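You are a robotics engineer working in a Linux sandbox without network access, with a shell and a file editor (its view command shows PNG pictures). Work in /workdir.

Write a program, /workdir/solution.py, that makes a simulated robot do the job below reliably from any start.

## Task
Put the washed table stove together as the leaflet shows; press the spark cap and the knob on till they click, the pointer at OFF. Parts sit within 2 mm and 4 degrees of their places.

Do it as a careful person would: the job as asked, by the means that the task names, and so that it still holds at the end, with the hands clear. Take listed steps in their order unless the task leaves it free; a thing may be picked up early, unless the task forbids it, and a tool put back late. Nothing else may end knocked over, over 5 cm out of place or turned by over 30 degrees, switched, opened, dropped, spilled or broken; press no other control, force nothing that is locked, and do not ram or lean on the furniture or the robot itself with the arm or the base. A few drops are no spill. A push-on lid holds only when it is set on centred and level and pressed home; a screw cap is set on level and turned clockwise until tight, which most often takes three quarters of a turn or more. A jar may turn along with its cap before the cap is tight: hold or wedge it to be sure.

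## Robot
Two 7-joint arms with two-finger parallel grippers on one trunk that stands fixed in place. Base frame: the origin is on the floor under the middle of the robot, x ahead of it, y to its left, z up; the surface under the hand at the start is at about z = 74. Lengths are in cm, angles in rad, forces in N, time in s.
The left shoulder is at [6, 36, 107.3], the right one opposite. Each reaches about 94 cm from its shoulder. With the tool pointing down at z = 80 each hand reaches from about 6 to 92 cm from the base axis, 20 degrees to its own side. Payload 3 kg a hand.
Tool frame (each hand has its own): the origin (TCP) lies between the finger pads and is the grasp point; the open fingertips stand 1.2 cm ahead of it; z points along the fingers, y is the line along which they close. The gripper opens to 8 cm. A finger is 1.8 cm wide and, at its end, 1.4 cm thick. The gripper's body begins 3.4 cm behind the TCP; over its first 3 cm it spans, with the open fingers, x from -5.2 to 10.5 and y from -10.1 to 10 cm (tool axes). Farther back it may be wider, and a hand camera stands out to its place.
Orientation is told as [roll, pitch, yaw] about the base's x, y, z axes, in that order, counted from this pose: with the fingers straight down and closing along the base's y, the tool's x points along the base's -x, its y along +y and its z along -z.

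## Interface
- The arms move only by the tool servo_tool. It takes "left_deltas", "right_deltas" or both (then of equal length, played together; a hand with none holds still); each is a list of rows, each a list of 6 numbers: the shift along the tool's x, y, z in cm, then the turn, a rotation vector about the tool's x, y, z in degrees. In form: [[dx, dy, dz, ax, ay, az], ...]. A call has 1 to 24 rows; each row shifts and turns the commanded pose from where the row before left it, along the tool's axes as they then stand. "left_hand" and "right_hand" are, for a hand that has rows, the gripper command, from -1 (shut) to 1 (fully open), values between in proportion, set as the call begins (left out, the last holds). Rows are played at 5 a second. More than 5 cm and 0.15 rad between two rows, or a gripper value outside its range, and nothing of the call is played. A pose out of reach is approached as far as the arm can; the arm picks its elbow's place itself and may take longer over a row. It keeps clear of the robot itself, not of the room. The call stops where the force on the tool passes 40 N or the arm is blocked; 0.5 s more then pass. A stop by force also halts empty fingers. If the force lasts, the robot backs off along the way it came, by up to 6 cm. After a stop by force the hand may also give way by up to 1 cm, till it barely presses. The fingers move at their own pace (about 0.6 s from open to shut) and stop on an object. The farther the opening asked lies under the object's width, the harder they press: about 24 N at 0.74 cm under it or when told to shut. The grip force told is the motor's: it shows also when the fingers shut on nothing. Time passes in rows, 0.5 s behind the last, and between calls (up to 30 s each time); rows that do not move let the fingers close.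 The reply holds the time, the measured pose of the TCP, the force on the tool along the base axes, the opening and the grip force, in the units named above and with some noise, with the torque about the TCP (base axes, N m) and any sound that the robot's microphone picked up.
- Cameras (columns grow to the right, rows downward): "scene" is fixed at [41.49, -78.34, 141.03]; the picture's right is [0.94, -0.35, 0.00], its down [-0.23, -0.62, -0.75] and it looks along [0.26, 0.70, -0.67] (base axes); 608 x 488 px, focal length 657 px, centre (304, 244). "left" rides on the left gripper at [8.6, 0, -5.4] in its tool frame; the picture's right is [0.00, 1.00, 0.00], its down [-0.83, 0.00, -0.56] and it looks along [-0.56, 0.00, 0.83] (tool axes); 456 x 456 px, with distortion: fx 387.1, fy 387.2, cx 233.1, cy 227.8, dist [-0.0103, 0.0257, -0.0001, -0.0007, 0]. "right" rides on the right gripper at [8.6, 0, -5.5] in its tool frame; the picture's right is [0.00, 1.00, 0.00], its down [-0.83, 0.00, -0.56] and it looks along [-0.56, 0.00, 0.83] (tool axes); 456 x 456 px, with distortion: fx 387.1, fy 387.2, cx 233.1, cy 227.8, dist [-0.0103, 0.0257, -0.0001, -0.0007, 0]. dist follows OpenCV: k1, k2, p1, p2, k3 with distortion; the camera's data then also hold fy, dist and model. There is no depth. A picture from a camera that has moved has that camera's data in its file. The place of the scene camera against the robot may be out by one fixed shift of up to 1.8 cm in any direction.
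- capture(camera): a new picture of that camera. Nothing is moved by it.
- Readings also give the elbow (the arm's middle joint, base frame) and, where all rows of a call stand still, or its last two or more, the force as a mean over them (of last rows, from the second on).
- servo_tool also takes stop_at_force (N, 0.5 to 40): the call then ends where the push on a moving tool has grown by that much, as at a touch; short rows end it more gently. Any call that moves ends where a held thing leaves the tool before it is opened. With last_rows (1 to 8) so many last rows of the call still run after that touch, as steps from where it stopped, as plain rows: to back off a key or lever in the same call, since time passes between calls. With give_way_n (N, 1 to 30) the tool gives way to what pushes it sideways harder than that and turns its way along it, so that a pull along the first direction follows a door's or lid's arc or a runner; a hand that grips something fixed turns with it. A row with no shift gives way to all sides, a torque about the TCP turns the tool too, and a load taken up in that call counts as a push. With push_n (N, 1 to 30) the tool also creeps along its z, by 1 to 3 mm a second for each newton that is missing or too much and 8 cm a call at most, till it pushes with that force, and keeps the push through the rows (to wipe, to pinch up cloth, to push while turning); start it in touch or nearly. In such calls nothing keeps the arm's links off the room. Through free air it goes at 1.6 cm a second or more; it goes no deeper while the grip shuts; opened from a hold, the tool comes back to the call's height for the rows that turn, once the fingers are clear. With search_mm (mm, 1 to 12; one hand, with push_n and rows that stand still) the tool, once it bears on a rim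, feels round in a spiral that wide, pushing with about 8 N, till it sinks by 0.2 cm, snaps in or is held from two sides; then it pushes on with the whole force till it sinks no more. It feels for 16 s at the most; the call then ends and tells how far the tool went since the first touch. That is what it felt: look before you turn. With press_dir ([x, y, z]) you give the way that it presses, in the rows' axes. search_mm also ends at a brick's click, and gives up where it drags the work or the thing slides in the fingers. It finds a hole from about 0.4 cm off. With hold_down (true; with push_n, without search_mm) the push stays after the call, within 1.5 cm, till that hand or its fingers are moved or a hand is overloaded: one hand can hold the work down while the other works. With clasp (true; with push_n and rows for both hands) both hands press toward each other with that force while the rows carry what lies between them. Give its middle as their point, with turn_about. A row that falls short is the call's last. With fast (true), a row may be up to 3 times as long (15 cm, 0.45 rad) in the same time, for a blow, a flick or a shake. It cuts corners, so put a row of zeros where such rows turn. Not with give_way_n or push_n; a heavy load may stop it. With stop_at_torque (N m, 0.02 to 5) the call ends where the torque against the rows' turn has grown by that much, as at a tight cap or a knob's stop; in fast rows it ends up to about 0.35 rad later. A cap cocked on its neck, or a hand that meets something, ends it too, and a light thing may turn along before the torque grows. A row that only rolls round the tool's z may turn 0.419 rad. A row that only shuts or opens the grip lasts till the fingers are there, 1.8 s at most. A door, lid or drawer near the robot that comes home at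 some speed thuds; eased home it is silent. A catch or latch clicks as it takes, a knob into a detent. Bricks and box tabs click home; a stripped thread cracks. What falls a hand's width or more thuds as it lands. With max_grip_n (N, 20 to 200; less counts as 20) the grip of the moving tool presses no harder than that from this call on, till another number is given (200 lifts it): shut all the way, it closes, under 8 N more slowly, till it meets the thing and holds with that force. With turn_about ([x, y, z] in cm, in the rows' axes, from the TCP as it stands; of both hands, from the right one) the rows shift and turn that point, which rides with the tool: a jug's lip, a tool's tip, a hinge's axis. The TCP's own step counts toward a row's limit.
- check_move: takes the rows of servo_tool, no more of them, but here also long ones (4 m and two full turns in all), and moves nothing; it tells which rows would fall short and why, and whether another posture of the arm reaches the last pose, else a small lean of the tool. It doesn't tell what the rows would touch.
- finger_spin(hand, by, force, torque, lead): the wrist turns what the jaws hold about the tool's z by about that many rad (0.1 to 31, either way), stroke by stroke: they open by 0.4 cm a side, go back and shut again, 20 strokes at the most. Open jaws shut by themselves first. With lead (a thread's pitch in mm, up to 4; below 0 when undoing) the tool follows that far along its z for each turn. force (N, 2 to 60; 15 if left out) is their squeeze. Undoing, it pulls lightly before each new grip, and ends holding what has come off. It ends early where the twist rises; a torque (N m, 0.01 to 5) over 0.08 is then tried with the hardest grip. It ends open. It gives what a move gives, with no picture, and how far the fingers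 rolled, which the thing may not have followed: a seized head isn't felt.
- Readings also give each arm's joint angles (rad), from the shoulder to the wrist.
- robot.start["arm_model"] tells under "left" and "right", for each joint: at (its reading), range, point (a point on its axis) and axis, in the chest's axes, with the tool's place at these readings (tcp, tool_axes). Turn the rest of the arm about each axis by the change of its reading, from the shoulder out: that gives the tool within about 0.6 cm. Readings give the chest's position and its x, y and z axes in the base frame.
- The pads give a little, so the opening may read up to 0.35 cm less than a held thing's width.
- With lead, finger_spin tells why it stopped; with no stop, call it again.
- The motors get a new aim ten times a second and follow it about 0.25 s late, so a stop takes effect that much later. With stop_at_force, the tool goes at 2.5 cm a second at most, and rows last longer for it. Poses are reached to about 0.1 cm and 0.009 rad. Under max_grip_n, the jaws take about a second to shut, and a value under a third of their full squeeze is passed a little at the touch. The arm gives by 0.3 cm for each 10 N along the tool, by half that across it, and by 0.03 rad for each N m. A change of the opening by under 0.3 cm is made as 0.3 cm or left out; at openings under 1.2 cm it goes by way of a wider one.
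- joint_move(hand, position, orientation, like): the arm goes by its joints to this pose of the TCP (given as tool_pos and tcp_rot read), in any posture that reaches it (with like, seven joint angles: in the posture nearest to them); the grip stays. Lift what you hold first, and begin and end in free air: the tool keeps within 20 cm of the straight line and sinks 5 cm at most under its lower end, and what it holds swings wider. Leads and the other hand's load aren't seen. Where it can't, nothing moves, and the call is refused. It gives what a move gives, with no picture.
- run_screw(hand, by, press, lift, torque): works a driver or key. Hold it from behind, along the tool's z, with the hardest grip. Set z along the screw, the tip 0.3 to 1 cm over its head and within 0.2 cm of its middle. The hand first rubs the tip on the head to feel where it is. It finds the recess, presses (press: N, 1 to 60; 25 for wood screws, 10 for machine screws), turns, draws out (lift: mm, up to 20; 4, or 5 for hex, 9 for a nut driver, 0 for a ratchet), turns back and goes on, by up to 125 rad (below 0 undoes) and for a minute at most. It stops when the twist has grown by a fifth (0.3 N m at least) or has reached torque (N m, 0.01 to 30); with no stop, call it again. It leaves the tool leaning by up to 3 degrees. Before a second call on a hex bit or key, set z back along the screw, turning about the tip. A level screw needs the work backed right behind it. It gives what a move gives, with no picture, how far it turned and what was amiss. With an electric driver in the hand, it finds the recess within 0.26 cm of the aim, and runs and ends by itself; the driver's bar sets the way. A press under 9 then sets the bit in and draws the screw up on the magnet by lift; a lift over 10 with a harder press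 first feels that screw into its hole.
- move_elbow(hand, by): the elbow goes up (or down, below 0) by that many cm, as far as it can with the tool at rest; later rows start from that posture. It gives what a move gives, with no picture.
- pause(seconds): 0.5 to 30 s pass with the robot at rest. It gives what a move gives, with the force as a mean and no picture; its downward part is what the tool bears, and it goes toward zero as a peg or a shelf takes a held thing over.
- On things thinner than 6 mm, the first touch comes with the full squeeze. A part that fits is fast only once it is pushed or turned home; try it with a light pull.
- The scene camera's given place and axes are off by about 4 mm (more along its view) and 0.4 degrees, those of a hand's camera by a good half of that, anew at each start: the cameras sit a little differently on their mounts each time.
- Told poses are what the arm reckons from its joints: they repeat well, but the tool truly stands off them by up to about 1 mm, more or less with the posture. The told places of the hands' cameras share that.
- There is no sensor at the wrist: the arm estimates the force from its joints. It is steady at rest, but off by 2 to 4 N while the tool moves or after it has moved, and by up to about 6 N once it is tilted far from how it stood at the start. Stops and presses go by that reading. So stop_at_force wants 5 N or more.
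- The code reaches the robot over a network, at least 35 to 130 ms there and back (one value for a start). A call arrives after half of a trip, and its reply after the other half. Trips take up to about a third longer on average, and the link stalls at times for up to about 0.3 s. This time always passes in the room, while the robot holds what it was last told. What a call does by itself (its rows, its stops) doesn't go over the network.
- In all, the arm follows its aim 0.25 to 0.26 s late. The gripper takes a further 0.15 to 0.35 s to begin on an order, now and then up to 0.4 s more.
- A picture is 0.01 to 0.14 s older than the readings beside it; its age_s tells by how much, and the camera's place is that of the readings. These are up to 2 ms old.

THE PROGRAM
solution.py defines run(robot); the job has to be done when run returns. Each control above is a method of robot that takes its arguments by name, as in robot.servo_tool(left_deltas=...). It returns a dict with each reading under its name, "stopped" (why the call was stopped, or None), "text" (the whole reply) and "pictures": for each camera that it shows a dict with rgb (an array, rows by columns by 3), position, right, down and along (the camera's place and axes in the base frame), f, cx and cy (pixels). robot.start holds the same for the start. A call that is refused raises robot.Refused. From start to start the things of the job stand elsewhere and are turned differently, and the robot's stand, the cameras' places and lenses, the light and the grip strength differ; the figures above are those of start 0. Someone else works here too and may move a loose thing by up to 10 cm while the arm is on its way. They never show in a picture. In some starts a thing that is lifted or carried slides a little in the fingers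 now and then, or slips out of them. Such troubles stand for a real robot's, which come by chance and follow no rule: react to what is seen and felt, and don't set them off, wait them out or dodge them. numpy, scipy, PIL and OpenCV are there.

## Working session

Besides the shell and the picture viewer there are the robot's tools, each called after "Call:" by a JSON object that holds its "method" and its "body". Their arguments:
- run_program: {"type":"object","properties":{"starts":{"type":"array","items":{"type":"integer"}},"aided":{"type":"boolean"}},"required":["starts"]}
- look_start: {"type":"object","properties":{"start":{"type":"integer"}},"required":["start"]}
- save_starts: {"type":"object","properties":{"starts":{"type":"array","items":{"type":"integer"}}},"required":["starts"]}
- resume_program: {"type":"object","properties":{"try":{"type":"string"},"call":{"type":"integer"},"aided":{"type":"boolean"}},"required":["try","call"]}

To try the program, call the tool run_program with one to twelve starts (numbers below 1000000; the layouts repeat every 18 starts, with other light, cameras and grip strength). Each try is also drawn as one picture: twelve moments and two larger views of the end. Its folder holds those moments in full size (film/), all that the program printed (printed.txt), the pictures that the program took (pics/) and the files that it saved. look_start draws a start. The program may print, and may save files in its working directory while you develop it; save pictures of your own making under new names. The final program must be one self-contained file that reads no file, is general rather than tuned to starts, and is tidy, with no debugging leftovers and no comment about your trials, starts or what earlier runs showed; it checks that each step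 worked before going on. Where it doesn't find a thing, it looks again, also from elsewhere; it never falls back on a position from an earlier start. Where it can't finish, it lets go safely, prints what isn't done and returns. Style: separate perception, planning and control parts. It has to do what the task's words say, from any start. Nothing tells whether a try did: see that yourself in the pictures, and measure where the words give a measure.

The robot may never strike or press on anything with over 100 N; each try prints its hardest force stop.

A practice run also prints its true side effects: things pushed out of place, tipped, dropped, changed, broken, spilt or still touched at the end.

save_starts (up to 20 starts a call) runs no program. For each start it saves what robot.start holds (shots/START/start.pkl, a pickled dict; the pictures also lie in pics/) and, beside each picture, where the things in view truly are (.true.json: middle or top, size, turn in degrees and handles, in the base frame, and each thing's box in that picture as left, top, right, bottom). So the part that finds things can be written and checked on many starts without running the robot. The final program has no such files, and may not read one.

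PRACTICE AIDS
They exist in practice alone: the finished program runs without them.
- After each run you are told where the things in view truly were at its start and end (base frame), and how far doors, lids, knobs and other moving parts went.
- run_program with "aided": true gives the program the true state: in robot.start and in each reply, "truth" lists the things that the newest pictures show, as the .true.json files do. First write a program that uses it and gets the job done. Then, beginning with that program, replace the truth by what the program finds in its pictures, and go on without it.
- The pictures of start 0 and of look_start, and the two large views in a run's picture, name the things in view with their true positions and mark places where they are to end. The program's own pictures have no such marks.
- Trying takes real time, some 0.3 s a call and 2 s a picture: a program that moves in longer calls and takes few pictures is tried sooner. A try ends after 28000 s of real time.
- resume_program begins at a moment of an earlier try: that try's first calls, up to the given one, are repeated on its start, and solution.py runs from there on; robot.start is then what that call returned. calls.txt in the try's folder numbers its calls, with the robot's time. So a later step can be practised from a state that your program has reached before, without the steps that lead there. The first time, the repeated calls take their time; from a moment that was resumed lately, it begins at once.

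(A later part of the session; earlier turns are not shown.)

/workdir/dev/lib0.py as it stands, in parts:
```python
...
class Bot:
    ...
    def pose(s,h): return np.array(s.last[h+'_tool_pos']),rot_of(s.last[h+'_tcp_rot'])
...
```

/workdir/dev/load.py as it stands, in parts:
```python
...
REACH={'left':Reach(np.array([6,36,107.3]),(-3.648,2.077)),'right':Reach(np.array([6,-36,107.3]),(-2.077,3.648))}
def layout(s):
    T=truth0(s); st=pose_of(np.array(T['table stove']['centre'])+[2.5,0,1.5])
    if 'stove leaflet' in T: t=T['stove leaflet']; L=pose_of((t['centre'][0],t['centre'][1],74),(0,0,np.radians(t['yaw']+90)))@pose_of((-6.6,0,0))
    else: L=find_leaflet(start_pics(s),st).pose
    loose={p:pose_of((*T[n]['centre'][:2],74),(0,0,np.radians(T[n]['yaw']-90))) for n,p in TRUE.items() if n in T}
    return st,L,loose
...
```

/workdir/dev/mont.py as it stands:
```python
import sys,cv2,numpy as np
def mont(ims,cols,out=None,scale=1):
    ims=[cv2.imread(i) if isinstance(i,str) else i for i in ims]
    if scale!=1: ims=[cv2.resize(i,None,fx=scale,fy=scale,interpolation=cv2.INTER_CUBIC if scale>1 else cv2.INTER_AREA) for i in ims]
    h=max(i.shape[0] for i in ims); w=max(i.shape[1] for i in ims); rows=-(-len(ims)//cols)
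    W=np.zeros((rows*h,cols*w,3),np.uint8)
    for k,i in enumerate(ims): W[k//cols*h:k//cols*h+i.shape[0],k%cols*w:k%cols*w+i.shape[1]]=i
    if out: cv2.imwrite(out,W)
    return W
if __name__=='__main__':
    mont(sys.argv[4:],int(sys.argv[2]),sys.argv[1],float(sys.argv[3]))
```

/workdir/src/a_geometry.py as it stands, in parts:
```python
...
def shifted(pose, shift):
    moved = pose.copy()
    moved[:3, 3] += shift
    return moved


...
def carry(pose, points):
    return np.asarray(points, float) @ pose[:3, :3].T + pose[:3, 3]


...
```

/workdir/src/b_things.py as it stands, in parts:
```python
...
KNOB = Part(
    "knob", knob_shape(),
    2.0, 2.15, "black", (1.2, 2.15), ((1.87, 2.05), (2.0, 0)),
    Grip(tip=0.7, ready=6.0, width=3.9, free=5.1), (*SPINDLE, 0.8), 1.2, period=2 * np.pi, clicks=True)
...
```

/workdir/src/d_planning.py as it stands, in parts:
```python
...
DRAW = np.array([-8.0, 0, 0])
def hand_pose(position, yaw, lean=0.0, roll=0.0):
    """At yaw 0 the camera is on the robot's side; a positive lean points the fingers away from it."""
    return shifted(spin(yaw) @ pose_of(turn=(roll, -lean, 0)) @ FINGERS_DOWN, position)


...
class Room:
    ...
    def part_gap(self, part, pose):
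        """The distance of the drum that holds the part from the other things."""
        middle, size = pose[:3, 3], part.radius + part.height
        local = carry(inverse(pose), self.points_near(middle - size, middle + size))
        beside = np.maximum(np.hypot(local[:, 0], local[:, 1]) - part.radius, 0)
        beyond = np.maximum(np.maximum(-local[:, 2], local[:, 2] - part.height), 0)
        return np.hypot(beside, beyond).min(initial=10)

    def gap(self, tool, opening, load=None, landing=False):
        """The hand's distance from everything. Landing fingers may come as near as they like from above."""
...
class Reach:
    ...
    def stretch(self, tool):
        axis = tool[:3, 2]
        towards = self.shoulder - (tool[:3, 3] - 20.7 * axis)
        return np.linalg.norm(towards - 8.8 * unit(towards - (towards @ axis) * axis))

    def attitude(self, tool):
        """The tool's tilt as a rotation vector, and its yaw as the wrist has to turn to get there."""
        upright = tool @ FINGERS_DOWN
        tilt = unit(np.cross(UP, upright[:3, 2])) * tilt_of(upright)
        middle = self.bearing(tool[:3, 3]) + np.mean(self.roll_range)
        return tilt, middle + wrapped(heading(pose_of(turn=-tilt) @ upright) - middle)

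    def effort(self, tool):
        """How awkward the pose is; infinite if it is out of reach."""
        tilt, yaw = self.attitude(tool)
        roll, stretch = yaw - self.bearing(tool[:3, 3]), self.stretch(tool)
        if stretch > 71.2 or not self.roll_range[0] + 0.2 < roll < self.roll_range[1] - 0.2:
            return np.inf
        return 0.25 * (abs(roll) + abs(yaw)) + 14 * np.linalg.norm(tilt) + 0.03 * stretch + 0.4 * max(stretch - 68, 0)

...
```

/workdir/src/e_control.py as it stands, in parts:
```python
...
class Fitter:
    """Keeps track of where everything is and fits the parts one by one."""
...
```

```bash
            if found and (floor == self.floor) != over_stove(inverse(self.stove) @ found[part]):
                self.loose.update(found)
                note("spotted", part.name, found[part][:3, 3])
                return True
        return False

    def stove_in(self, arm, picture, extra=()):
        """The stove's pose as this near picture shows it; None if it is not where it was."""
        stove = self.stove @ arm.stove_error
        found = sight_stove(picture.within(stove), self.on_stove() + [(shape, inverse(stove) @ pose) for shape, pose in extra])
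        note("stove", found.pose[:3, 3], heading(found.pose), found.backing, found.count)
        if found.count < 60:
            return stove
        return stove @ found.pose if found.backing > 0.33 else None

    def find_stove_again(self, arm):
        for x in (-4, -10, 2):
            picture = self.look(arm, carry(self.stove, (x, 0, 0)), 32)
            found = picture and find_stove([picture], self.stove[2, 3])
            if found and found.backing > 0.35:
                pose = fit(STOVE, raised(found.pose, self.stove[2, 3] - found.pose[2, 3]), [picture], SLIDING).pose
                self.stove = pose @ inverse(arm.stove_error)
                note("stove again", self.stove[:3, 3], heading(self.stove), found.backing)
                return
        raise Unfinished("the stove is not to be found again")

    def measure(self, arm, picture, parts):
        """Notes how the parts lie at their seats; tells whether the picture shows them all."""
        stove = self.stove_in(arm, picture, [(part.shape, self.stove @ part.home) for part in parts])
        if stove is None:
            return False
        view, seen = picture.within(stove), True
        for part in parts:
            pose = sight_seated(part, view, [(STOVE, np.eye(4))] + self.on_stove(part))
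            if pose is None:
                seen = False
            else:
                self.fitted[part] = pose
        return seen

    def inspect(self, arm, parts, from_here=True):
        """Measures the parts at their seats, if need be from several sides; forgets those that are not there."""
        if from_here and self.measure(arm, arm.picture(), parts):
            return
        target = carry(self.stove, np.mean([part.seat for part in parts], axis=0))
        yaw = arm.reach.bearing(target) / 2
        for turn in (0, 0.9, -0.9):
            picture = self.look(arm, target, 19, [(yaw + turn, lean) for lean in (0, -0.15, 0.2)])
            if picture and self.measure(arm, picture, parts):
                return
        self.find_stove_again(arm)
        picture = self.look(arm, carry(self.stove, parts[0].seat), 19)
        for part in parts:
            if not (picture and self.measure(arm, picture, [part])):
                self.fitted.pop(part, None)

    # ----- handling parts

    def hover(self, arm, part, tool):
        """Goes to the pose over a loose part; gives the part's pose as seen from there, or None."""
        pose = self.loose[part]
        self.travel(arm, tool)
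        picture = arm.picture()
        seen = sight_standing(part, pose, picture, self.things(part))
        if seen is None:
            del self.loose[part]
            self.spot(part, picture)
            return None
        self.loose[part] = seen
        return seen if is_near(arm.pose, tool, 1, 0.05) and is_near(seen, pose, 1.0, 0.15) else None

    def take(self, arm, part, grasp):
        """Picks the part up; tells whether the picture then shows it in the hand."""
        grip, pose = part.grip, self.loose[part]
        arm.set_opening(grip.ready)
        seen = self.hover(arm, part, raised(pose @ grasp, hover_height(part)))
        if seen is None:
            return False
        tool = (seen if part is SUPPORT else shifted(pose, seen[:3, 3] - pose[:3, 3])) @ grasp
        if arm.lower(tool, part.height - grip.tip):
            arm.set_opening(grip.hold)
            note("grip", part.name, arm.pose[:3, 3] - tool[:3, 3], arm.opening)
            if grip.holds_at(arm.opening):
                in_hand = inverse(arm.pose) @ seen
                in_hand[1, 3] = inverse(grasp)[1, 3]
                arm.load = (part, in_hand)
                if seen[2, 3] < self.floor + 0.5:
                    self.cleared[part] = seen
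                del self.loose[part]
                arm.rise(2.5)
                return self.sight_load(arm, arm.picture())
            arm.set_opening(grip.ready)
        arm.follow([raised(tool, hover_height(part))], 1.2)
        return False

    def sight_load(self, arm, picture):
        """Notes how the part lies in the hand; tells whether it is seen there."""
        part, in_hand = arm.load
        if not part.grip.holds_at(arm.opening) and abs(arm.opening - part.grip.hold) < 0.15:
            arm.load = None
            note("lost", part.name, arm.pose[:3, 3], arm.opening)
            return False
        seen = sight_held(part, in_hand, picture)
        arm.load = (part, in_hand if seen is None else seen)
        return seen is not None

    def put_on_seat(self, arm):
        """Carries the held part over its seat, lowers it and lets go; tells whether that worked."""
        for _ in range(6):
            part, in_hand = arm.load
            tool, _ = plan_setting(arm.reach, self.room(), part, in_hand, self.stove @ self.release_pose(part))
            if tool is None:
                return False
            arrived = self.travel(arm, raised(tool, SEAT_HOVER - part.fall))
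            picture = arm.picture()
            if not self.sight_load(arm, picture):
                return False
            stove = self.stove_in(arm, picture, [(part.shape, picture.tool @ arm.load[1])])
            if stove is None:
                self.find_stove_again(arm)
            elif arrived and is_near(arm.load[1], in_hand, 0.3, 0.05):
                tool = lined_up(tool, arm.load[1], stove @ self.release_pose(part), part.period)
                arrived = arm.lower(tool, part.entry, exactly=True)
                note("set", part.name, arrived, arm.pose[:3, 3] - tool[:3, 3], turn_between(tool, arm.pose))
                if arrived:
                    self.let_go(arm)
                    self.fitted[part] = part.home
                    return True
                arm.follow([raised(tool, SEAT_HOVER - part.fall)], 1.2)
        return False

    def let_go(self, arm):
        arm.set_opening(arm.load[0].grip.free)
        arm.load = None
        arm.rise(SEAT_HOVER)

    def put_back(self, arm):
        """Sets the held part down where it, or another part, stood on the table."""
        part, in_hand = arm.load
        room = self.room()
        places = sorted(self.cleared.values(), key=lambda place: -min(room.part_gap(part, raised(place, 0.3)), 3))
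        for place in places:
            tool, _ = plan_setting(arm.reach, room, part, in_hand, place)
            if tool is not None and self.travel(arm, raised(tool, SEAT_HOVER)):
                arm.follow([raised(tool, -0.3)], 0.3, **arm.GUARD)
                self.loose[part] = shifted(arm.pose @ in_hand, (0, 0, 0))
                self.loose[part] = pose_of((*self.loose[part][:2, 3], self.floor), (0, 0, heading(self.loose[part])))
                self.let_go(arm)
                return
        raise Unfinished(f"there is no place to set the {part.name} down")

    def draw_nearer(self, part):
        """Draws a part that no hand can get around toward the robot with one fingertip."""
        pose = self.loose[part]
        choice = plan_draw(self.reaches, self.room(part), part, pose)
        if choice is None:
            raise Unfinished(f"no hand can get at the {part.name}")
        arm, tool = self.arms[choice[0]], choice[1]
        note("draw", part.name, arm.side, arm.reach.attitude(tool))
        arm.set_opening(8)
        seen = self.hover(arm, part, raised(tool, HOVER))
        if seen is not None:
            tool = shifted(tool, seen[:3, 3] - pose[:3, 3])
            arm.slide(tool, DRAW)
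            self.loose[part] = shifted(seen, (arm.pose - tool)[:3, 3] * (1, 1, 0))
            arm.rise(HOVER)

    def bring(self, part):
        """Takes the loose part to its seat."""
        choice = plan_grasp(self.reaches, self.room(part), part, self.loose[part], self.stove @ self.release_pose(part))
        if choice is None:
            self.draw_nearer(part)
            return
        arm = self.arms[choice[0]]
        note("plan", part.name, arm.side, arm.reach.attitude(self.loose[part] @ choice[1]))
        if self.take(arm, part, choice[1]):
            clicks = arm.clicks
            if self.put_on_seat(arm):
                if part.clicks and arm.clicks > clicks:
                    self.clicked.add(part)
                self.inspect(arm, [part, DISC] if part is RING else [part])
        if arm.load:
            self.put_back(arm)

    def over_top(self, part):
        """Takes the busy hand over a part on the stove; gives the pose at which its fingertips rest on it."""
        arm = self.busy
        tool, opening = plan_touch(arm.reach, self.room(part), part, self.stove @ self.fitted[part])
        if tool is None:
            raise Unfinished(f"the fingers cannot get at the {part.name}")
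        arm.set_opening(opening)
        if not self.travel(arm, raised(tool, HOVER)):
            raise Unfinished(f"the hand cannot get over the {part.name}")
        return self.stove @ arm.stove_error @ inverse(self.stove) @ tool

    def ease_in(self, part):
        """Slides the part toward the burner's axis: a little past it if it has yet to drop into its seat."""
        astray = self.fitted[part][:3, 3] * (1, 1, 0)
        shift = -astray - 0.1 * unit(astray) * is_perched(part, self.fitted[part])
        touch, arm = self.over_top(part), self.busy
        arm.slide(touch, self.stove[:3, :3] @ shift)
        note("eased", part.name, shift, arm.pose[:3, 3] - touch[:3, 3])
        arm.rise(SEAT_HOVER)
        self.inspect(arm, [RING, DISC] if RING in self.fitted else [part])

    def press(self, part):
        """Presses the part on with the shut fingertips until it clicks."""
        touch, arm = self.over_top(part), self.busy
        clicks = arm.clicks
        arm.lower(touch, 0.2)
        for force in (22, 30, 30):
            if arm.clicks == clicks:
                arm.push_down(force)
                note("push", force, arm.pose[:3, 3] - touch[:3, 3], arm.clicks > clicks)
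        if arm.clicks > clicks:
            self.clicked.add(part)
        arm.rise(SEAT_HOVER)
        self.inspect(arm, [part])

    def fit_part(self, part):
        """Works on the part until the pictures show no fault in it."""
        for _ in range(12):
            faults = self.faults(part)
            note("faults", part.name, faults)
            if not faults:
                return
            missing = [other for other in LEAFLET_ORDER if other not in self.loose and other not in self.fitted]
            if missing:
                self.search(missing[0], self.busy.pose[:3, 3])
            elif part in self.loose:
                self.bring(part)
            elif faults == {"off centre"} or part.fall:
                self.ease_in(part)
            elif faults == {"not clicked"}:
                self.press(part)
            else:
                self.loose[part] = self.stove @ self.fitted.pop(part)
        raise Unfinished(f"the {part.name} does not go home")

    def assemble(self):
        self.survey()
        for part in LEAFLET_ORDER:
            self.fit_part(part)
            if part is RING:
                self.fit_part(DISC)
        self.inspect(self.busy, [SUPPORT, RING, DISC], from_here=False)
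        for part in LEAFLET_ORDER:
            self.fit_part(part)

    def leave(self):
        """Sets down what is held and takes both hands clear."""
        for arm in self.arms.values():
            if arm.load:
                self.put_back(arm)
        if self.leaflet is not None:
            for arm in self.arms.values():
                self.park(arm)


def run(robot):
    fitter = Fitter(robot)
    for stage in (fitter.assemble, fitter.leave):
        try:
            stage()
        except (Unfinished, robot.Refused) as reason:
            print("Stopped:", reason)
    undone = [f"{part.name} ({', '.join(sorted(fitter.faults(part)))})" for part in LEAFLET_ORDER if fitter.faults(part)]
    print("Not done: " + "; ".join(undone) if undone else "The stove is put together.")
EOF
python3 - <<'EOF'
from sub import sub
sub('a','''def wrapped(''','''def is_near(pose, other, distance, angle):
    return np.linalg.norm((pose - other)[:3, 3]) < distance and np.linalg.norm(turn_between(pose, other)) < angle


def wrapped(''')
sub('b','''def support_shape():''','''def over_stove(pose):
    """Whether a pose in the stove's frame lies within the outline of its plate."""
    return PLATE[0][0] < pose[0, 3] < PLATE[1][0] and PLATE[0][1] < pose[1, 3] < PLATE[1][1]


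def support_shape():''')
sub('b','''SOCKETS = ''','''PLATE = ((-15.7, -10.4), (9.2, 10.4))
SOCKETS = ''')
sub('b','box((-15.7, -10.4, -PLATE_HEIGHT), (9.2, 10.4, -0.02))','box((*PLATE[0], -PLATE_HEIGHT), (*PLATE[1], -0.02))')
sub('b','(0, 0, 1.7), 0.0, fall','(0, 0, 1.7), 0.1, fall')
sub('b','(0, 0, 2.58), 0.0, fall','(0, 0, 2.58), 0.3, fall')
sub('e','''                self.loose[part] = shifted(arm.pose @ in_hand, (0, 0, 0))
                self.loose[part] = pose_of((*self.loose[part][:2, 3], self.floor), (0, 0, heading(self.loose[part])))
''','''                pose = arm.pose @ in_hand
                self.loose[part] = pose_of((*pose[:2, 3], self.floor), (0, 0, heading(pose)))
''')
EOF
cat > u2.py <<'EOF'
from load import *
def hp(R): return hand_pose((38,1.25*R.shoulder[1],102),0)
for s in map(int,sys.argv[1:]):
    st,L,loose=layout(s); F=Fitter.__new__(Fitter); F.stove=st; F.leaflet=L; F.loose=loose; F.fitted={}; t=time.time(); out=[]
    for p in LEAFLET_ORDER:
        if p in loose:
            seat=st@F.release_pose(p); tag=''
            for k in range(3):
                c=plan_grasp(REACH,F.room(p),p,loose[p],seat)
                if c: break
                d=plan_draw(REACH,F.room(p),p,loose[p])
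                if d is None: break
                R=REACH[d[0]]; tl,yw=R.attitude(d[1]); tag+=f"[DRAW {d[0][0]}{np.degrees(yw):.0f}/{np.degrees(np.linalg.norm(tl)):.0f} g{F.room(p).gap(d[1],8):.1f} {R.stretch(d[1]):.1f} {bool(plan_route(R,F.room(),hp(R),raised(d[1],HOVER),8))}]"; loose[p]=shifted(loose[p],DRAW)
            if c is None: out.append(tag+'NONE')
            else:
                R=REACH[c[0]]; tool=loose[p]@c[1]; tl,yw=R.attitude(tool); put,_=plan_setting(R,F.room(p),p,inverse(c[1]),seat)
                r1=plan_route(R,F.room(),hp(R),raised(tool,hover_height(p)),p.grip.ready)
                r2=plan_route(R,F.room(p),raised(tool,2.5),raised(put,SEAT_HOVER-p.fall),p.grip.width,(p,inverse(c[1])))
                out.append(tag+f"{c[0][0]}{np.degrees(yw):.0f}/{np.degrees(np.linalg.norm(tl)):.0f}>{np.degrees(R.attitude(put)[1]):.0f}"+('' if r1 else '!1')+('' if r2 else '!2'))
            loose.pop(p)
        F.fitted[p]=p.home
    out+=[str(all(plan_touch(REACH[h],F.room(p),p,st@p.home)[0] is not None for h in REACH for p in (DISC,RING,CAP,KNOB)))]
    print(s,' | '.join(out),round(time.time()-t,1),flush=True)
EOF
(python3 u2.py 0 1 2 3 4 5 6 7 8 > /tmp/a.txt 2>&1 &  python3 u2.py 9 10 11 12 13 14 15 16 17 > /tmp/b.txt 2>&1; wait); cat /tmp/a.txt /tmp/b.txt
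```

```text
0 r-6/0>-0 | r1/0>-0 | l-100/0>-0 | l-85/0>0 | r3/0>15 | l-2/0>-30 | l-48/0>-45 | r-7/0>30 | l2/7>-45 | r24/0>195 | True 8.4
1 r9/0>-0 | r33/0>-0 | l-77/0>-0 | l6/0>-0 | r8/0>-0 | l-4/0>-15 | l-36/0>-45 | r13/0>30 | l-97/0>-45 | r-1/0>150 | True 7.2
2 r-5/0>-0 | r3/0>-0 | l-86/0>0 | l-64/0>0 | r-9/0>15 | l-10/0>-30 | l25/0>-45 | r17/7>45 | l1/0>-45 | r72/0>-30 | True 6.3
3 r3/0>-0 | r33/0>15 | l-106/0>0 | l74/0>-0 | r2/0>15 | l8/0>-15 | l-31/14>-45 | r1/0>30 | l-69/0>-45 | r-81/0>30 | True 7.6
4 r-0/0>-0 | r37/0>15 | l15/0>0 | l-95/0>0 | r1/0>0 | l-1/0>0 | l-45/0>-45 | r-9/0>30 | l-7/0>-45 | r86/0>30 | True 7.0
5 r1/0>-0 | r13/0>-0 | l51/0>-0 | l-34/0>-0 | r11/0>-0 | l7/0>-15 | l40/0>-45 | r11/0>30 | l-3/0>-45 | r46/0>30 | True 6.4
6 r8/0>-0 | r7/0>15 | l-101/0>-0 | l-48/0>-0 | r6/0>15 | l2/0>-30 | l31/0>-45 | r-9/0>30 | l4/0>-45 | r-8/0>180 | True 7.6
7 r-1/0>-0 | r21/0>30 | l53/0>-0 | l-3/0>-0 | r1/0>15 | l-2/0>-15 | l20/0>-45 | r-0/0>30 | l-58/0>-45 | r186/0>45 | True 8.5
8 l-33/0>-30 | l-55/0>-15 | l-6/0>-0 | l-34/0>-0 | r7/0>15 | l14/0>-15 | l-40/0>-45 | r1/0>30 | l7/0>-45 | r35/0>30 | True 6.5
9 r8/0>-0 | r6/0>-0 | l-71/0>-0 | l-30/0>-0 | r10/0>15 | l-0/0>-15 | l-34/0>-45 | r-1/0>30 | l-6/0>-45 | [DRAW r-15/0 g1.6 65.3 True]r-18/0>150 | True 7.9
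10 r0/0>-0 | r17/0>15 | l-22/0>-0 | l9/0>-0 | r1/0>15 | l35/0>-15 | l-43/0>-45 | r-1/0>30 | l5/0>-45 | r107/0>-30 | True 6.3
11 r4/0>-0 | l-37/0>-15 | l-10/0>-0 | l-29/0>0 | r11/0>15 | l-5/0>-15 | l39/0>-45 | r-6/0>30 | l-92/0>-45 | NONE | True 6.3
12 r7/0>-0 | l-51/0>-15 | l-48/0>-0 | l-84/0>-0 | r9/0>15 | l2/0>-15 | l12/0>-45 | r10/0>30 | [DRAW r180/52 g1.5 60.0 True]r20/0>30 | True 7.4
13 r-1/0>-0 | r26/0>0 | l-45/0>-0 | l-71/0>-0 | r13/0>-0 | l9/0>-15 | l-11/0>-45 | r-1/0>30 | l6/0>-45 | [DRAW r-90/52 g1.3 62.8 True]r2/0>45 | True 8.0
14 r-1/0>-0 | r18/0>-0 | l-43/0>-0 | l-101/0>-0 | r5/0>15 | l-5/0>-15 | l35/14>-45 | r2/0>30 | l-71/0>-45 | r-62/0>30 | True 6.8
15 r3/0>-0 | r11/0>-0 | l33/0>-0 | l-60/0>-0 | r-6/0>15 | l1/0>-30 | l-11/0>-45 | r3/0>30 | l-0/0>-45 | r85/0>-30 | True 6.2
16 r-2/0>-0 | r29/0>15 | l45/0>-0 | l-50/0>-0 | r3/0>15 | l2/0>-15 | l-5/0>-45 | r2/0>30 | l-6/0>-45 | [DRAW r135/26 g0.6 64.1 True]r25/0>30 | True 7.8
17 r1/0>-0 | l-37/0>-15 | l-94/0>-0 | l-22/0>-0 | l-35/0>-15 | l5/0>-15 | l-42/21>-45 | r12/0>30 | l-71/0>-45 | r41/0>135 | False 8.4
```

```bash
cd /workdir/dev; cat > w2.py <<'EOF'
from load import *
st,L,loose=layout(11); F=Fitter.__new__(Fitter); F.stove=st; F.leaflet=L; F.loose={KNOB:loose[KNOB]}; F.fitted={}
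room=F.room(KNOB); pose=loose[KNOB]; print(room.wall,[room.part_gap(KNOB,shifted(pose,s*DRAW)) for s in (0.25,.5,1)])
R=REACH['right']
for lean in (-0.7,-0.9):
  for f in (-4.6,4.6):
    tool=hand_pose(0,np.pi,lean); tool=shifted(tool,pose[:3,3]+(0,0,2.15)-carry(tool,(-0.9,f,1.2)))
    print(lean,f,tool[:3,3],R.stretch(tool),R.effort(tool),R.attitude(tool),[round(room.gap(shifted(tool,s*DRAW),8,landing=True),2) for s in (0,.5,1)])
EOF
python3 w2.py
```

```text
96.80100521196782 [np.float64(4.776672817140276), np.float64(4.81188365028788), np.float64(4.882897427711852)]
-0.7 -4.6 [ 93.52 -33.1   77.65] 70.25748960692513 14.373235621966526 (array([-0. , -0.7,  0. ]), np.float64(3.141592653589793)) [np.float64(-1.44), np.float64(1.27), np.float64(1.69)]
-0.7 4.6 [ 93.52 -23.9   77.65] 71.05731938660192 14.691096038485986 (array([-0. , -0.7,  0. ]), np.float64(3.141592653589793)) [np.float64(-1.44), np.float64(0.0), np.float64(0.0)]
-0.9 -4.6 [ 93.22 -33.1   77.6 ] 69.73995578524742 16.950668010131935 (array([-0. , -0.9,  0. ]), np.float64(3.141592653589793)) [np.float64(1.08), np.float64(1.27), np.float64(2.2)]
-0.9 4.6 [ 93.22 -23.9   77.6 ] 70.45495763136734 17.231965447772716 (array([-0. , -0.9,  0. ]), np.float64(3.141592653589793)) [np.float64(0.0), np.float64(0.0), np.float64(0.0)]
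```

```bash
cd /workdir && ls && wc -l src/* && cat dev/build.sh && cat src/a_geometry.py src/b_things.py
```

```text
dev
pics
runs
shots
solution.py
src
start0
  194 src/a_geometry.py
  168 src/b_things.py
  417 src/c_perception.py
  255 src/d_planning.py
  533 src/e_control.py
 1567 total
#!/bin/bash
# build.sh [extra files]: development build
cd /workdir; cat src/[a-e]_*.py dev/debug_tail.py "$@" > solution.py; python3 -c "import ast;ast.parse(open('solution.py').read())"
"""Puts the table stove together with two arms, guided by the hand cameras.

The file has four parts: shapes, perception, planning and control.
Lengths are in cm. A pose is a 4 x 4 matrix; a part's origin is the middle of its foot.
"""
import copy
import functools
import itertools
from dataclasses import dataclass

import cv2
import numpy as np
from scipy.optimize import least_squares
from scipy.spatial.transform import Rotation

# ======================================================================================
# Shapes
# ======================================================================================

UP = np.array([0.0, 0.0, 1.0])


def pose_of(position=(0, 0, 0), turn=(0, 0, 0)):
    """A pose from a position and a rotation vector or matrix."""
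    pose = np.eye(4)
    turn = np.asarray(turn, float)
    pose[:3, :3] = turn if turn.ndim == 2 else cv2.Rodrigues(turn)[0]
    pose[:3, 3] = position
    return pose


def spin(angle):
    return pose_of(turn=(0, 0, angle))


def shifted(pose, shift):
    moved = pose.copy()
    moved[:3, 3] += shift
    return moved


def raised(pose, height):
    return shifted(pose, (0, 0, height))


def nudged(pose, change):
    """The pose shifted and turned about its own origin, along its parent's axes."""
    return pose_of(pose[:3, 3] + change[:3], cv2.Rodrigues(change[3:6])[0] @ pose[:3, :3])


def inverse(pose):
    return pose_of(-pose[:3, 3] @ pose[:3, :3], pose[:3, :3].T)


def carry(pose, points):
    return np.asarray(points, float) @ pose[:3, :3].T + pose[:3, 3]


def turn_between(start, end):
    """The rotation vector, in the parent's axes, that turns one pose into the other."""
    return Rotation.from_matrix(end[:3, :3] @ start[:3, :3].T).as_rotvec()


def heading(pose):
    return np.arctan2(pose[1, 0], pose[0, 0])


def tilt_of(pose):
    return np.arccos(np.clip(pose[2, 2], -1, 1))


def is_near(pose, other, distance, angle):
    return np.linalg.norm((pose - other)[:3, 3]) < distance and np.linalg.norm(turn_between(pose, other)) < angle


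def wrapped(angle, period=2 * np.pi):
    return (angle + period / 2) % period - period / 2


def unit(vectors):
    return vectors / np.maximum(np.linalg.norm(vectors, axis=-1, keepdims=True), 1e-9)


def circle(radius, height, count):
    angles = np.arange(count) * 2 * np.pi / count
    return np.stack([radius * np.cos(angles), radius * np.sin(angles), np.full(count, height)], 1)


class Shape:
    """A rigid thing made of turned pieces and boxes, with the edges that pictures show of it."""

    def __init__(self):
        self.points, self.tangents = np.zeros((0, 3)), np.zeros((0, 3))
        self.bands = np.zeros((0, 6))  # axis x, y; then radius and height at either end
        self.columns = []
        self.boxes = []

    def _add(self, points, tangents):
        self.points = np.vstack([self.points, points])
        self.tangents = np.vstack([self.tangents, tangents])

    def turned(self, profile, edges, at=(0, 0)):
        """Adds a turned piece; edges lists the profile's corners that show as circles."""
        for index in edges:
            radius, height = profile[index]
            ring = circle(radius, height, int(24 + 12 * radius))
            self._add(ring + [*at, 0], np.cross(UP, ring) / radius)
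        for low, high in zip(profile, profile[1:]):
            self.bands = np.vstack([self.bands, [*at, *low, *high]])
            if high[1] - low[1] > 0.6 and abs(high[0] - low[0]) < 0.15:
                self.columns.append((*at, *low, *high))
        return self

    def line(self, start, end, spacing=0.35):
        start, end = np.array(start, float), np.array(end, float)
        count = max(1, int(np.linalg.norm(end - start) / spacing))
        points = start + (np.arange(count)[:, None] + 0.5) / count * (end - start)
        self._add(points, np.tile(unit(end - start), (count, 1)))
        return self

    def box(self, low, high, frame=np.eye(4), edges=""):
        """Adds a box; edges names the axes along which its edges show."""
        low, high = np.minimum(low, high), np.maximum(low, high)
        self.boxes.append((inverse(frame), low, high))
        for axis in ("xyz".index(letter) for letter in edges):
            for corner in itertools.product(*zip(low, high)):
                if corner[axis] == low[axis]:
                    end = np.where(np.arange(3) == axis, high, corner)
                    self.line(carry(frame, corner), carry(frame, end))
        return self

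    def skin(self, spacing):
        """Points all over the shape's surface."""
        def steps(start, end):
            return np.linspace(start, end, int(np.linalg.norm(end - start) / spacing) + 2)

        points = []
        for band in self.bands:
            for radius, height in steps(band[2:4], band[4:]):
                points.append(circle(radius, height, int(7 * radius / spacing) + 1) + [*band[:2], 0])
        for frame, low, high in self.boxes:
            grid = np.stack(np.meshgrid(*map(steps, low, high)), -1).reshape(-1, 3)
            points.append(carry(inverse(frame), grid[((grid == low) | (grid == high)).any(1)]))
        return np.vstack(points)

    def hides(self, points, eye):
        """Which of the points the shape hides from the eye, all in the shape's frame."""
        rays = unit(eye - points)
        hidden = np.zeros(len(points), bool)
        with np.errstate(divide="ignore", invalid="ignore"):
            if len(self.bands):
                hidden |= self._bands_hit(points, rays)
            for frame, low, high in self.boxes:
                start, way = carry(frame, points), rays @ frame[:3, :3].T
                first, second = (low - start) / way, (high - start) / way
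                enter, leave = np.minimum(first, second).max(1), np.maximum(first, second).min(1)
                hidden |= leave > np.maximum(enter, 0) + 0.03
        return hidden

    def _bands_hit(self, points, rays):
        ax, ay, r0, z0, r1, z1 = self.bands.T
        x, y, z = points[:, :1] - ax, points[:, 1:2] - ay, points[:, 2:]
        dx, dy, dz = rays[:, :1], rays[:, 1:2], rays[:, 2:]
        flat = z0 == z1
        t = (z0 - z) / dz
        radius = np.hypot(x + t * dx, y + t * dy)
        hit = flat & (t > 0.03) & ((radius - r0) * (radius - r1) < 0)
        slope = (r1 - r0) / np.where(flat, 1, z1 - z0)
        here, growth = r0 + slope * (z - z0), slope * dz
        a, b = dx ** 2 + dy ** 2 - growth ** 2, x * dx + y * dy - here * growth
        root = np.sqrt(b ** 2 - a * (x ** 2 + y ** 2 - here ** 2))
        for t in ((-b - root) / a, (-b + root) / a):
            hit |= ~flat & (t > 0.03) & ((z + t * dz - z0) * (z + t * dz - z1) < 0)
        return hit.any(1)

    def outline(self, eye):
        """The edge points that the eye sees and their directions, in the shape's frame."""
        points, tangents = [self.points], [self.tangents]
        for x, y, r0, z0, r1, z1 in self.columns:
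            towards = eye[:2] - (x, y)
            distance = np.linalg.norm(towards)
            if distance < 1.5 * r0:
                continue
            count = int((z1 - z0) / 0.2)
            share = (np.arange(count)[:, None] + 0.5) / count
            for side in (-1, 1):
                angle = np.arctan2(towards[1], towards[0]) + side * np.arccos(r0 / distance)
                ends = np.array([[x + (r + 0.002) * np.cos(angle), y + (r + 0.002) * np.sin(angle), z]
                                 for r, z in ((r0, z0), (r1, z1))])
                points.append(ends[0] + share * (ends[1] - ends[0]))
                tangents.append(np.tile(unit(ends[1] - ends[0]), (count, 1)))
        points, tangents = np.vstack(points), np.vstack(tangents)
        seen = ~self.hides(points, eye)
        return points[seen], tangents[seen]


# The stove's frame lies on its plate under the burner, with x pointing away from the controls.
TABLE = 74.0
PLATE_HEIGHT = 5.0
PLATE = ((-15.7, -10.4), (9.2, 10.4))
SOCKETS = tuple(itertools.product((-5.5, 5.5), repeat=2))
SPINDLE = (-11.8, -5.2)
SPARK_STEM = (-12.0, 5.8)
OFF = np.pi


def stove_shape():
    shape = Shape().box((*PLATE[0], -PLATE_HEIGHT), (*PLATE[1], -0.02))
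    for place in SOCKETS:
        shape.turned([(0.9, 0), (0.9, 0.48), (0.7, 0.48), (0.55, 0.33), (0.55, 0)], [0, 1, 3, 4], place)
    shape.turned([(2.3, 0), (2.3, 1.04), (2.15, 1.2), (1.79, 1.2), (1.64, 1.04), (1.64, 0)], range(6))
    shape.turned([(0.8, 0), (0.8, 0.54), (0.64, 0.7), (0.28, 0.7), (0.28, 1.93), (0.2, 2.0), (0, 2.0)],
                 [0, 1, 2, 3, 5], SPINDLE)
    return shape.turned([(0.4, 0), (0.4, 1.1), (0.31, 1.2), (0, 1.2)], [0, 1, 2], SPARK_STEM)


def over_stove(pose):
    """Whether a pose in the stove's frame lies within the outline of its plate."""
    return PLATE[0][0] < pose[0, 3] < PLATE[1][0] and PLATE[0][1] < pose[1, 3] < PLATE[1][1]


def support_shape():
    shape = Shape().turned([(7.39, 1.9), (8.18, 1.9), (8.18, 2.7), (7.39, 2.7), (7.39, 1.9)], range(4))
    for quarter in range(4):
        arm = spin(np.pi / 4 + quarter * np.pi / 2)
        shape.box((3.0, -0.3, 5.1), (8.2, 0.3, 6.08), arm, "xyz")
        shape.box((7.37, -0.31, 2.7), (8.2, 0.31, 5.1), arm, "z")
        shape.turned([(0.3, 0), (0.4, 0.1), (0.4, 1.9)], [], carry(arm, (7.78, 0, 0))[:2])
    return shape


def knob_shape():
    """Its white pointer runs along x."""
    shape = Shape().turned([(2.01, 0), (1.95, 1.94), (1.79, 2.15), (0, 2.15)], [0, 2])
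    for side in (-0.17, 0.17):
        shape.line((0.2, side, 2.18), (2.0, side, 2.18), 0.15).line((2.0, side, 0.52), (2.0, side, 2.18), 0.15)
    return shape.box((0.2, -0.17, 0.52), (2.0, 0.17, 2.18))


def leaflet_shape():
    """A card that leans back over its flat base; its frame lies under the middle of its front edge."""
    sheet = pose_of(turn=(0, 0.288, 0))
    shape = Shape().box((0, -21, 0), (12.9, 21, 0.2)).box((0.02, -21, 0), (0.22, 21, 30.6), sheet)
    for side in (-21, -20, -10, 0, 10, 20, 21):
        shape.line(*carry(sheet, [(0, side, 0.65), (0, side, 27.45)]), spacing=1.0)
    for height in (0.65, 10.1, 18.8, 27.45):
        shape.line(*carry(sheet, [(0, -20, height), (0, 20, height)]), spacing=1.0)
    return shape


STOVE = stove_shape()
LEAFLET = leaflet_shape()
# In the leaflet's frame: the wall may begin right behind it, with a sill as deep as its top leans.
WALL = 12.9
SILL = Shape().box((8.2, -45, 21), (8.9, 65, 27))


@dataclass(frozen=True)
class Grip:
    """How a part is taken. Parts wider than the jaws are held from inside, by spreading."""
    tip: float           # height of the fingertips over the part's foot
    ready: float         # the opening before it is taken
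    width: float         # the opening that reads while it is held
    free: float          # the opening that lets it go
    offset: float = 0.0  # distance of the grasp from the part's axis, along the closing line
    leans: bool = True   # whether the part keeps its attitude in a leaning hand

    @property
    def inside(self):
        return self.ready < self.width

    @property
    def hold(self):
        return self.width + 1.6 if self.inside else 0.0

    def holds_at(self, opening):
        return abs(opening - self.width) < min(0.4, 0.6 * self.width)


@dataclass(frozen=True, eq=False)
class Part:
    name: str
    shape: Shape
    radius: float
    height: float
    colour: str
    face: tuple          # radius and height of a circle on its top face
    rims: tuple          # radii and heights of the circles by which it is found
    grip: Grip
    seat: tuple          # the place of its foot in the stove's frame
    entry: float         # how far over its seat it meets what takes it
    fall: float = 0.0    # how far over its seat the fingers have to let it go
    period: float = 0.0  # the turn after which it looks the same; 0 if it is round
    clicks: bool = False

    @property
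    def touch(self):
        """The radius and height at which fingertips can rest on it."""
        return self.face if self.radius > 2.5 and self is not BODY else (0.0, self.height)

    @property
    def home(self):
        """Its pose in the stove's frame when it is fitted."""
        return pose_of(self.seat, (0, 0, OFF if self is KNOB else 0))


DISH = Part(
    "spill dish",
    Shape().turned([(2.38, 0), (6.58, 0), (6.58, 1.37), (6.28, 1.37), (6.28, 0.25), (2.38, 0.25), (2.38, 0)],
                   range(6)),
    6.6, 1.37, "blue", (4.3, 0.25), ((6.58, 1.37), (6.58, 0), (2.38, 0.25)),
    Grip(tip=0.6, ready=2.4, width=0.23, free=1.5, offset=6.43, leans=False), (0, 0, 0), 1.2)
BODY = Part(
    "burner body",
    Shape().turned([(1.56, 0), (1.56, 1.1), (4.18, 1.1), (4.18, 1.62), (2.69, 1.62), (2.69, 1.92), (2.54, 2.07),
                    (2.35, 2.07), (2.35, 1.62), (1.3, 1.62), (1.3, 2.92), (0.97, 2.92), (0.85, 2.8), (0.85, 0)],
                   range(2, 13)),
    4.2, 2.92, "grey", (3.4, 1.62), ((4.18, 1.62), (2.6, 2.0), (1.3, 2.92), (0.85, 2.85)),
    Grip(tip=2.2, ready=4.5, width=2.5, free=3.6), (0, 0, 0.1), 1.1)
SMALL_CROWN = Part(
    "small crown",
    Shape().turned([(0.65, 0), (0.77, 0.12), (0.77, 1.0), (1.65, 1.0), (1.65, 2.0), (0.97, 2.0), (0.87, 1.9),
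                    (0.87, 1.1), (0, 1.1)], range(3, 8)),
    1.65, 2.0, "brass", (1.3, 2.0), ((1.65, 2.0), (1.65, 1.0), (0.9, 1.95)),
    Grip(tip=0.85, ready=5.4, width=3.22, free=4.4), (0, 0, 2.0), 1.0)
DISC = Part(
    "flame disc",
    Shape().turned([(0.8, 0), (0.8, 0.63), (1.89, 0.63), (1.89, 1.11), (1.0, 1.19), (0, 1.22)], [2, 3]),
    1.9, 1.22, "black", (1.1, 1.2), ((1.89, 1.11), (1.89, 0.63)),
    Grip(tip=0.3, ready=5.8, width=3.69, free=4.9), (0, 0, 3.4), 0.6)
LARGE_CROWN = Part(
    "large crown",
    Shape().turned([(2.78, 0), (4.18, 0), (4.18, 1.5), (2.88, 1.5), (2.78, 1.4), (2.78, 0)], range(5)),
    4.2, 1.5, "brass", (3.5, 1.5), ((4.18, 1.5), (4.18, 0), (2.82, 1.45)),
    Grip(tip=1.0, ready=1.3, width=2.85, free=1.9, leans=False), (0, 0, 1.7), 0.1, fall=2.05)
RING = Part(
    "flame ring",
    Shape().turned([(2.38, 0), (2.7, 0), (2.7, 0.63), (4.4, 0.63), (4.4, 0.97), (4.25, 1.12), (2.38, 1.12),
                    (2.38, 0)], [0, 3, 4, 5, 6]),
    4.4, 1.12, "black", (3.3, 1.12), ((4.4, 0.97), (4.4, 0.63), (2.38, 1.12)),
    Grip(tip=0.7, ready=0.7, width=1.9, free=0.9, leans=False), (0, 0, 2.58), 0.3, fall=1.45)
SUPPORT = Part(
    "pan support", support_shape(),
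    8.2, 6.08, "black", (7.8, 2.7), ((7.39, 2.7), (8.18, 2.7), (8.18, 1.9), (7.39, 1.9)),
    Grip(tip=4.9, ready=2.0, width=3.5, free=2.2), (0, 0, 0), 0.5, period=np.pi / 2)
BEZEL = Part(
    "bezel",
    Shape().turned([(0.87, 0), (2.6, 0), (2.6, 0.43), (2.4, 0.63), (0.87, 0.63), (0.87, 0)], range(5)),
    2.6, 0.63, "chrome", (1.6, 0.63), ((2.6, 0.43), (2.6, 0), (2.4, 0.63), (0.87, 0.63)),
    Grip(tip=0.14, ready=7.0, width=5.04, free=6.3), (*SPINDLE, 0), 0.7)
CAP = Part(
    "spark cap",
    Shape().turned([(1.1, 0), (1.1, 1.4), (0.9, 1.6), (0, 1.6)], range(3)),
    1.1, 1.6, "red", (0.5, 1.6), ((1.1, 1.4), (1.1, 0)),
    Grip(tip=0.6, ready=4.4, width=2.11, free=3.4), (*SPARK_STEM, 0.3), 0.9, clicks=True)
KNOB = Part(
    "knob", knob_shape(),
    2.0, 2.15, "black", (1.2, 2.15), ((1.87, 2.05), (2.0, 0)),
    Grip(tip=0.7, ready=6.0, width=3.9, free=5.1), (*SPINDLE, 0.8), 1.2, period=2 * np.pi, clicks=True)

LEAFLET_ORDER = (DISH, BODY, SMALL_CROWN, DISC, LARGE_CROWN, RING, SUPPORT, BEZEL, CAP, KNOB)
RESTS_ON = {SMALL_CROWN: BODY, DISC: SMALL_CROWN, LARGE_CROWN: BODY, RING: LARGE_CROWN}
```

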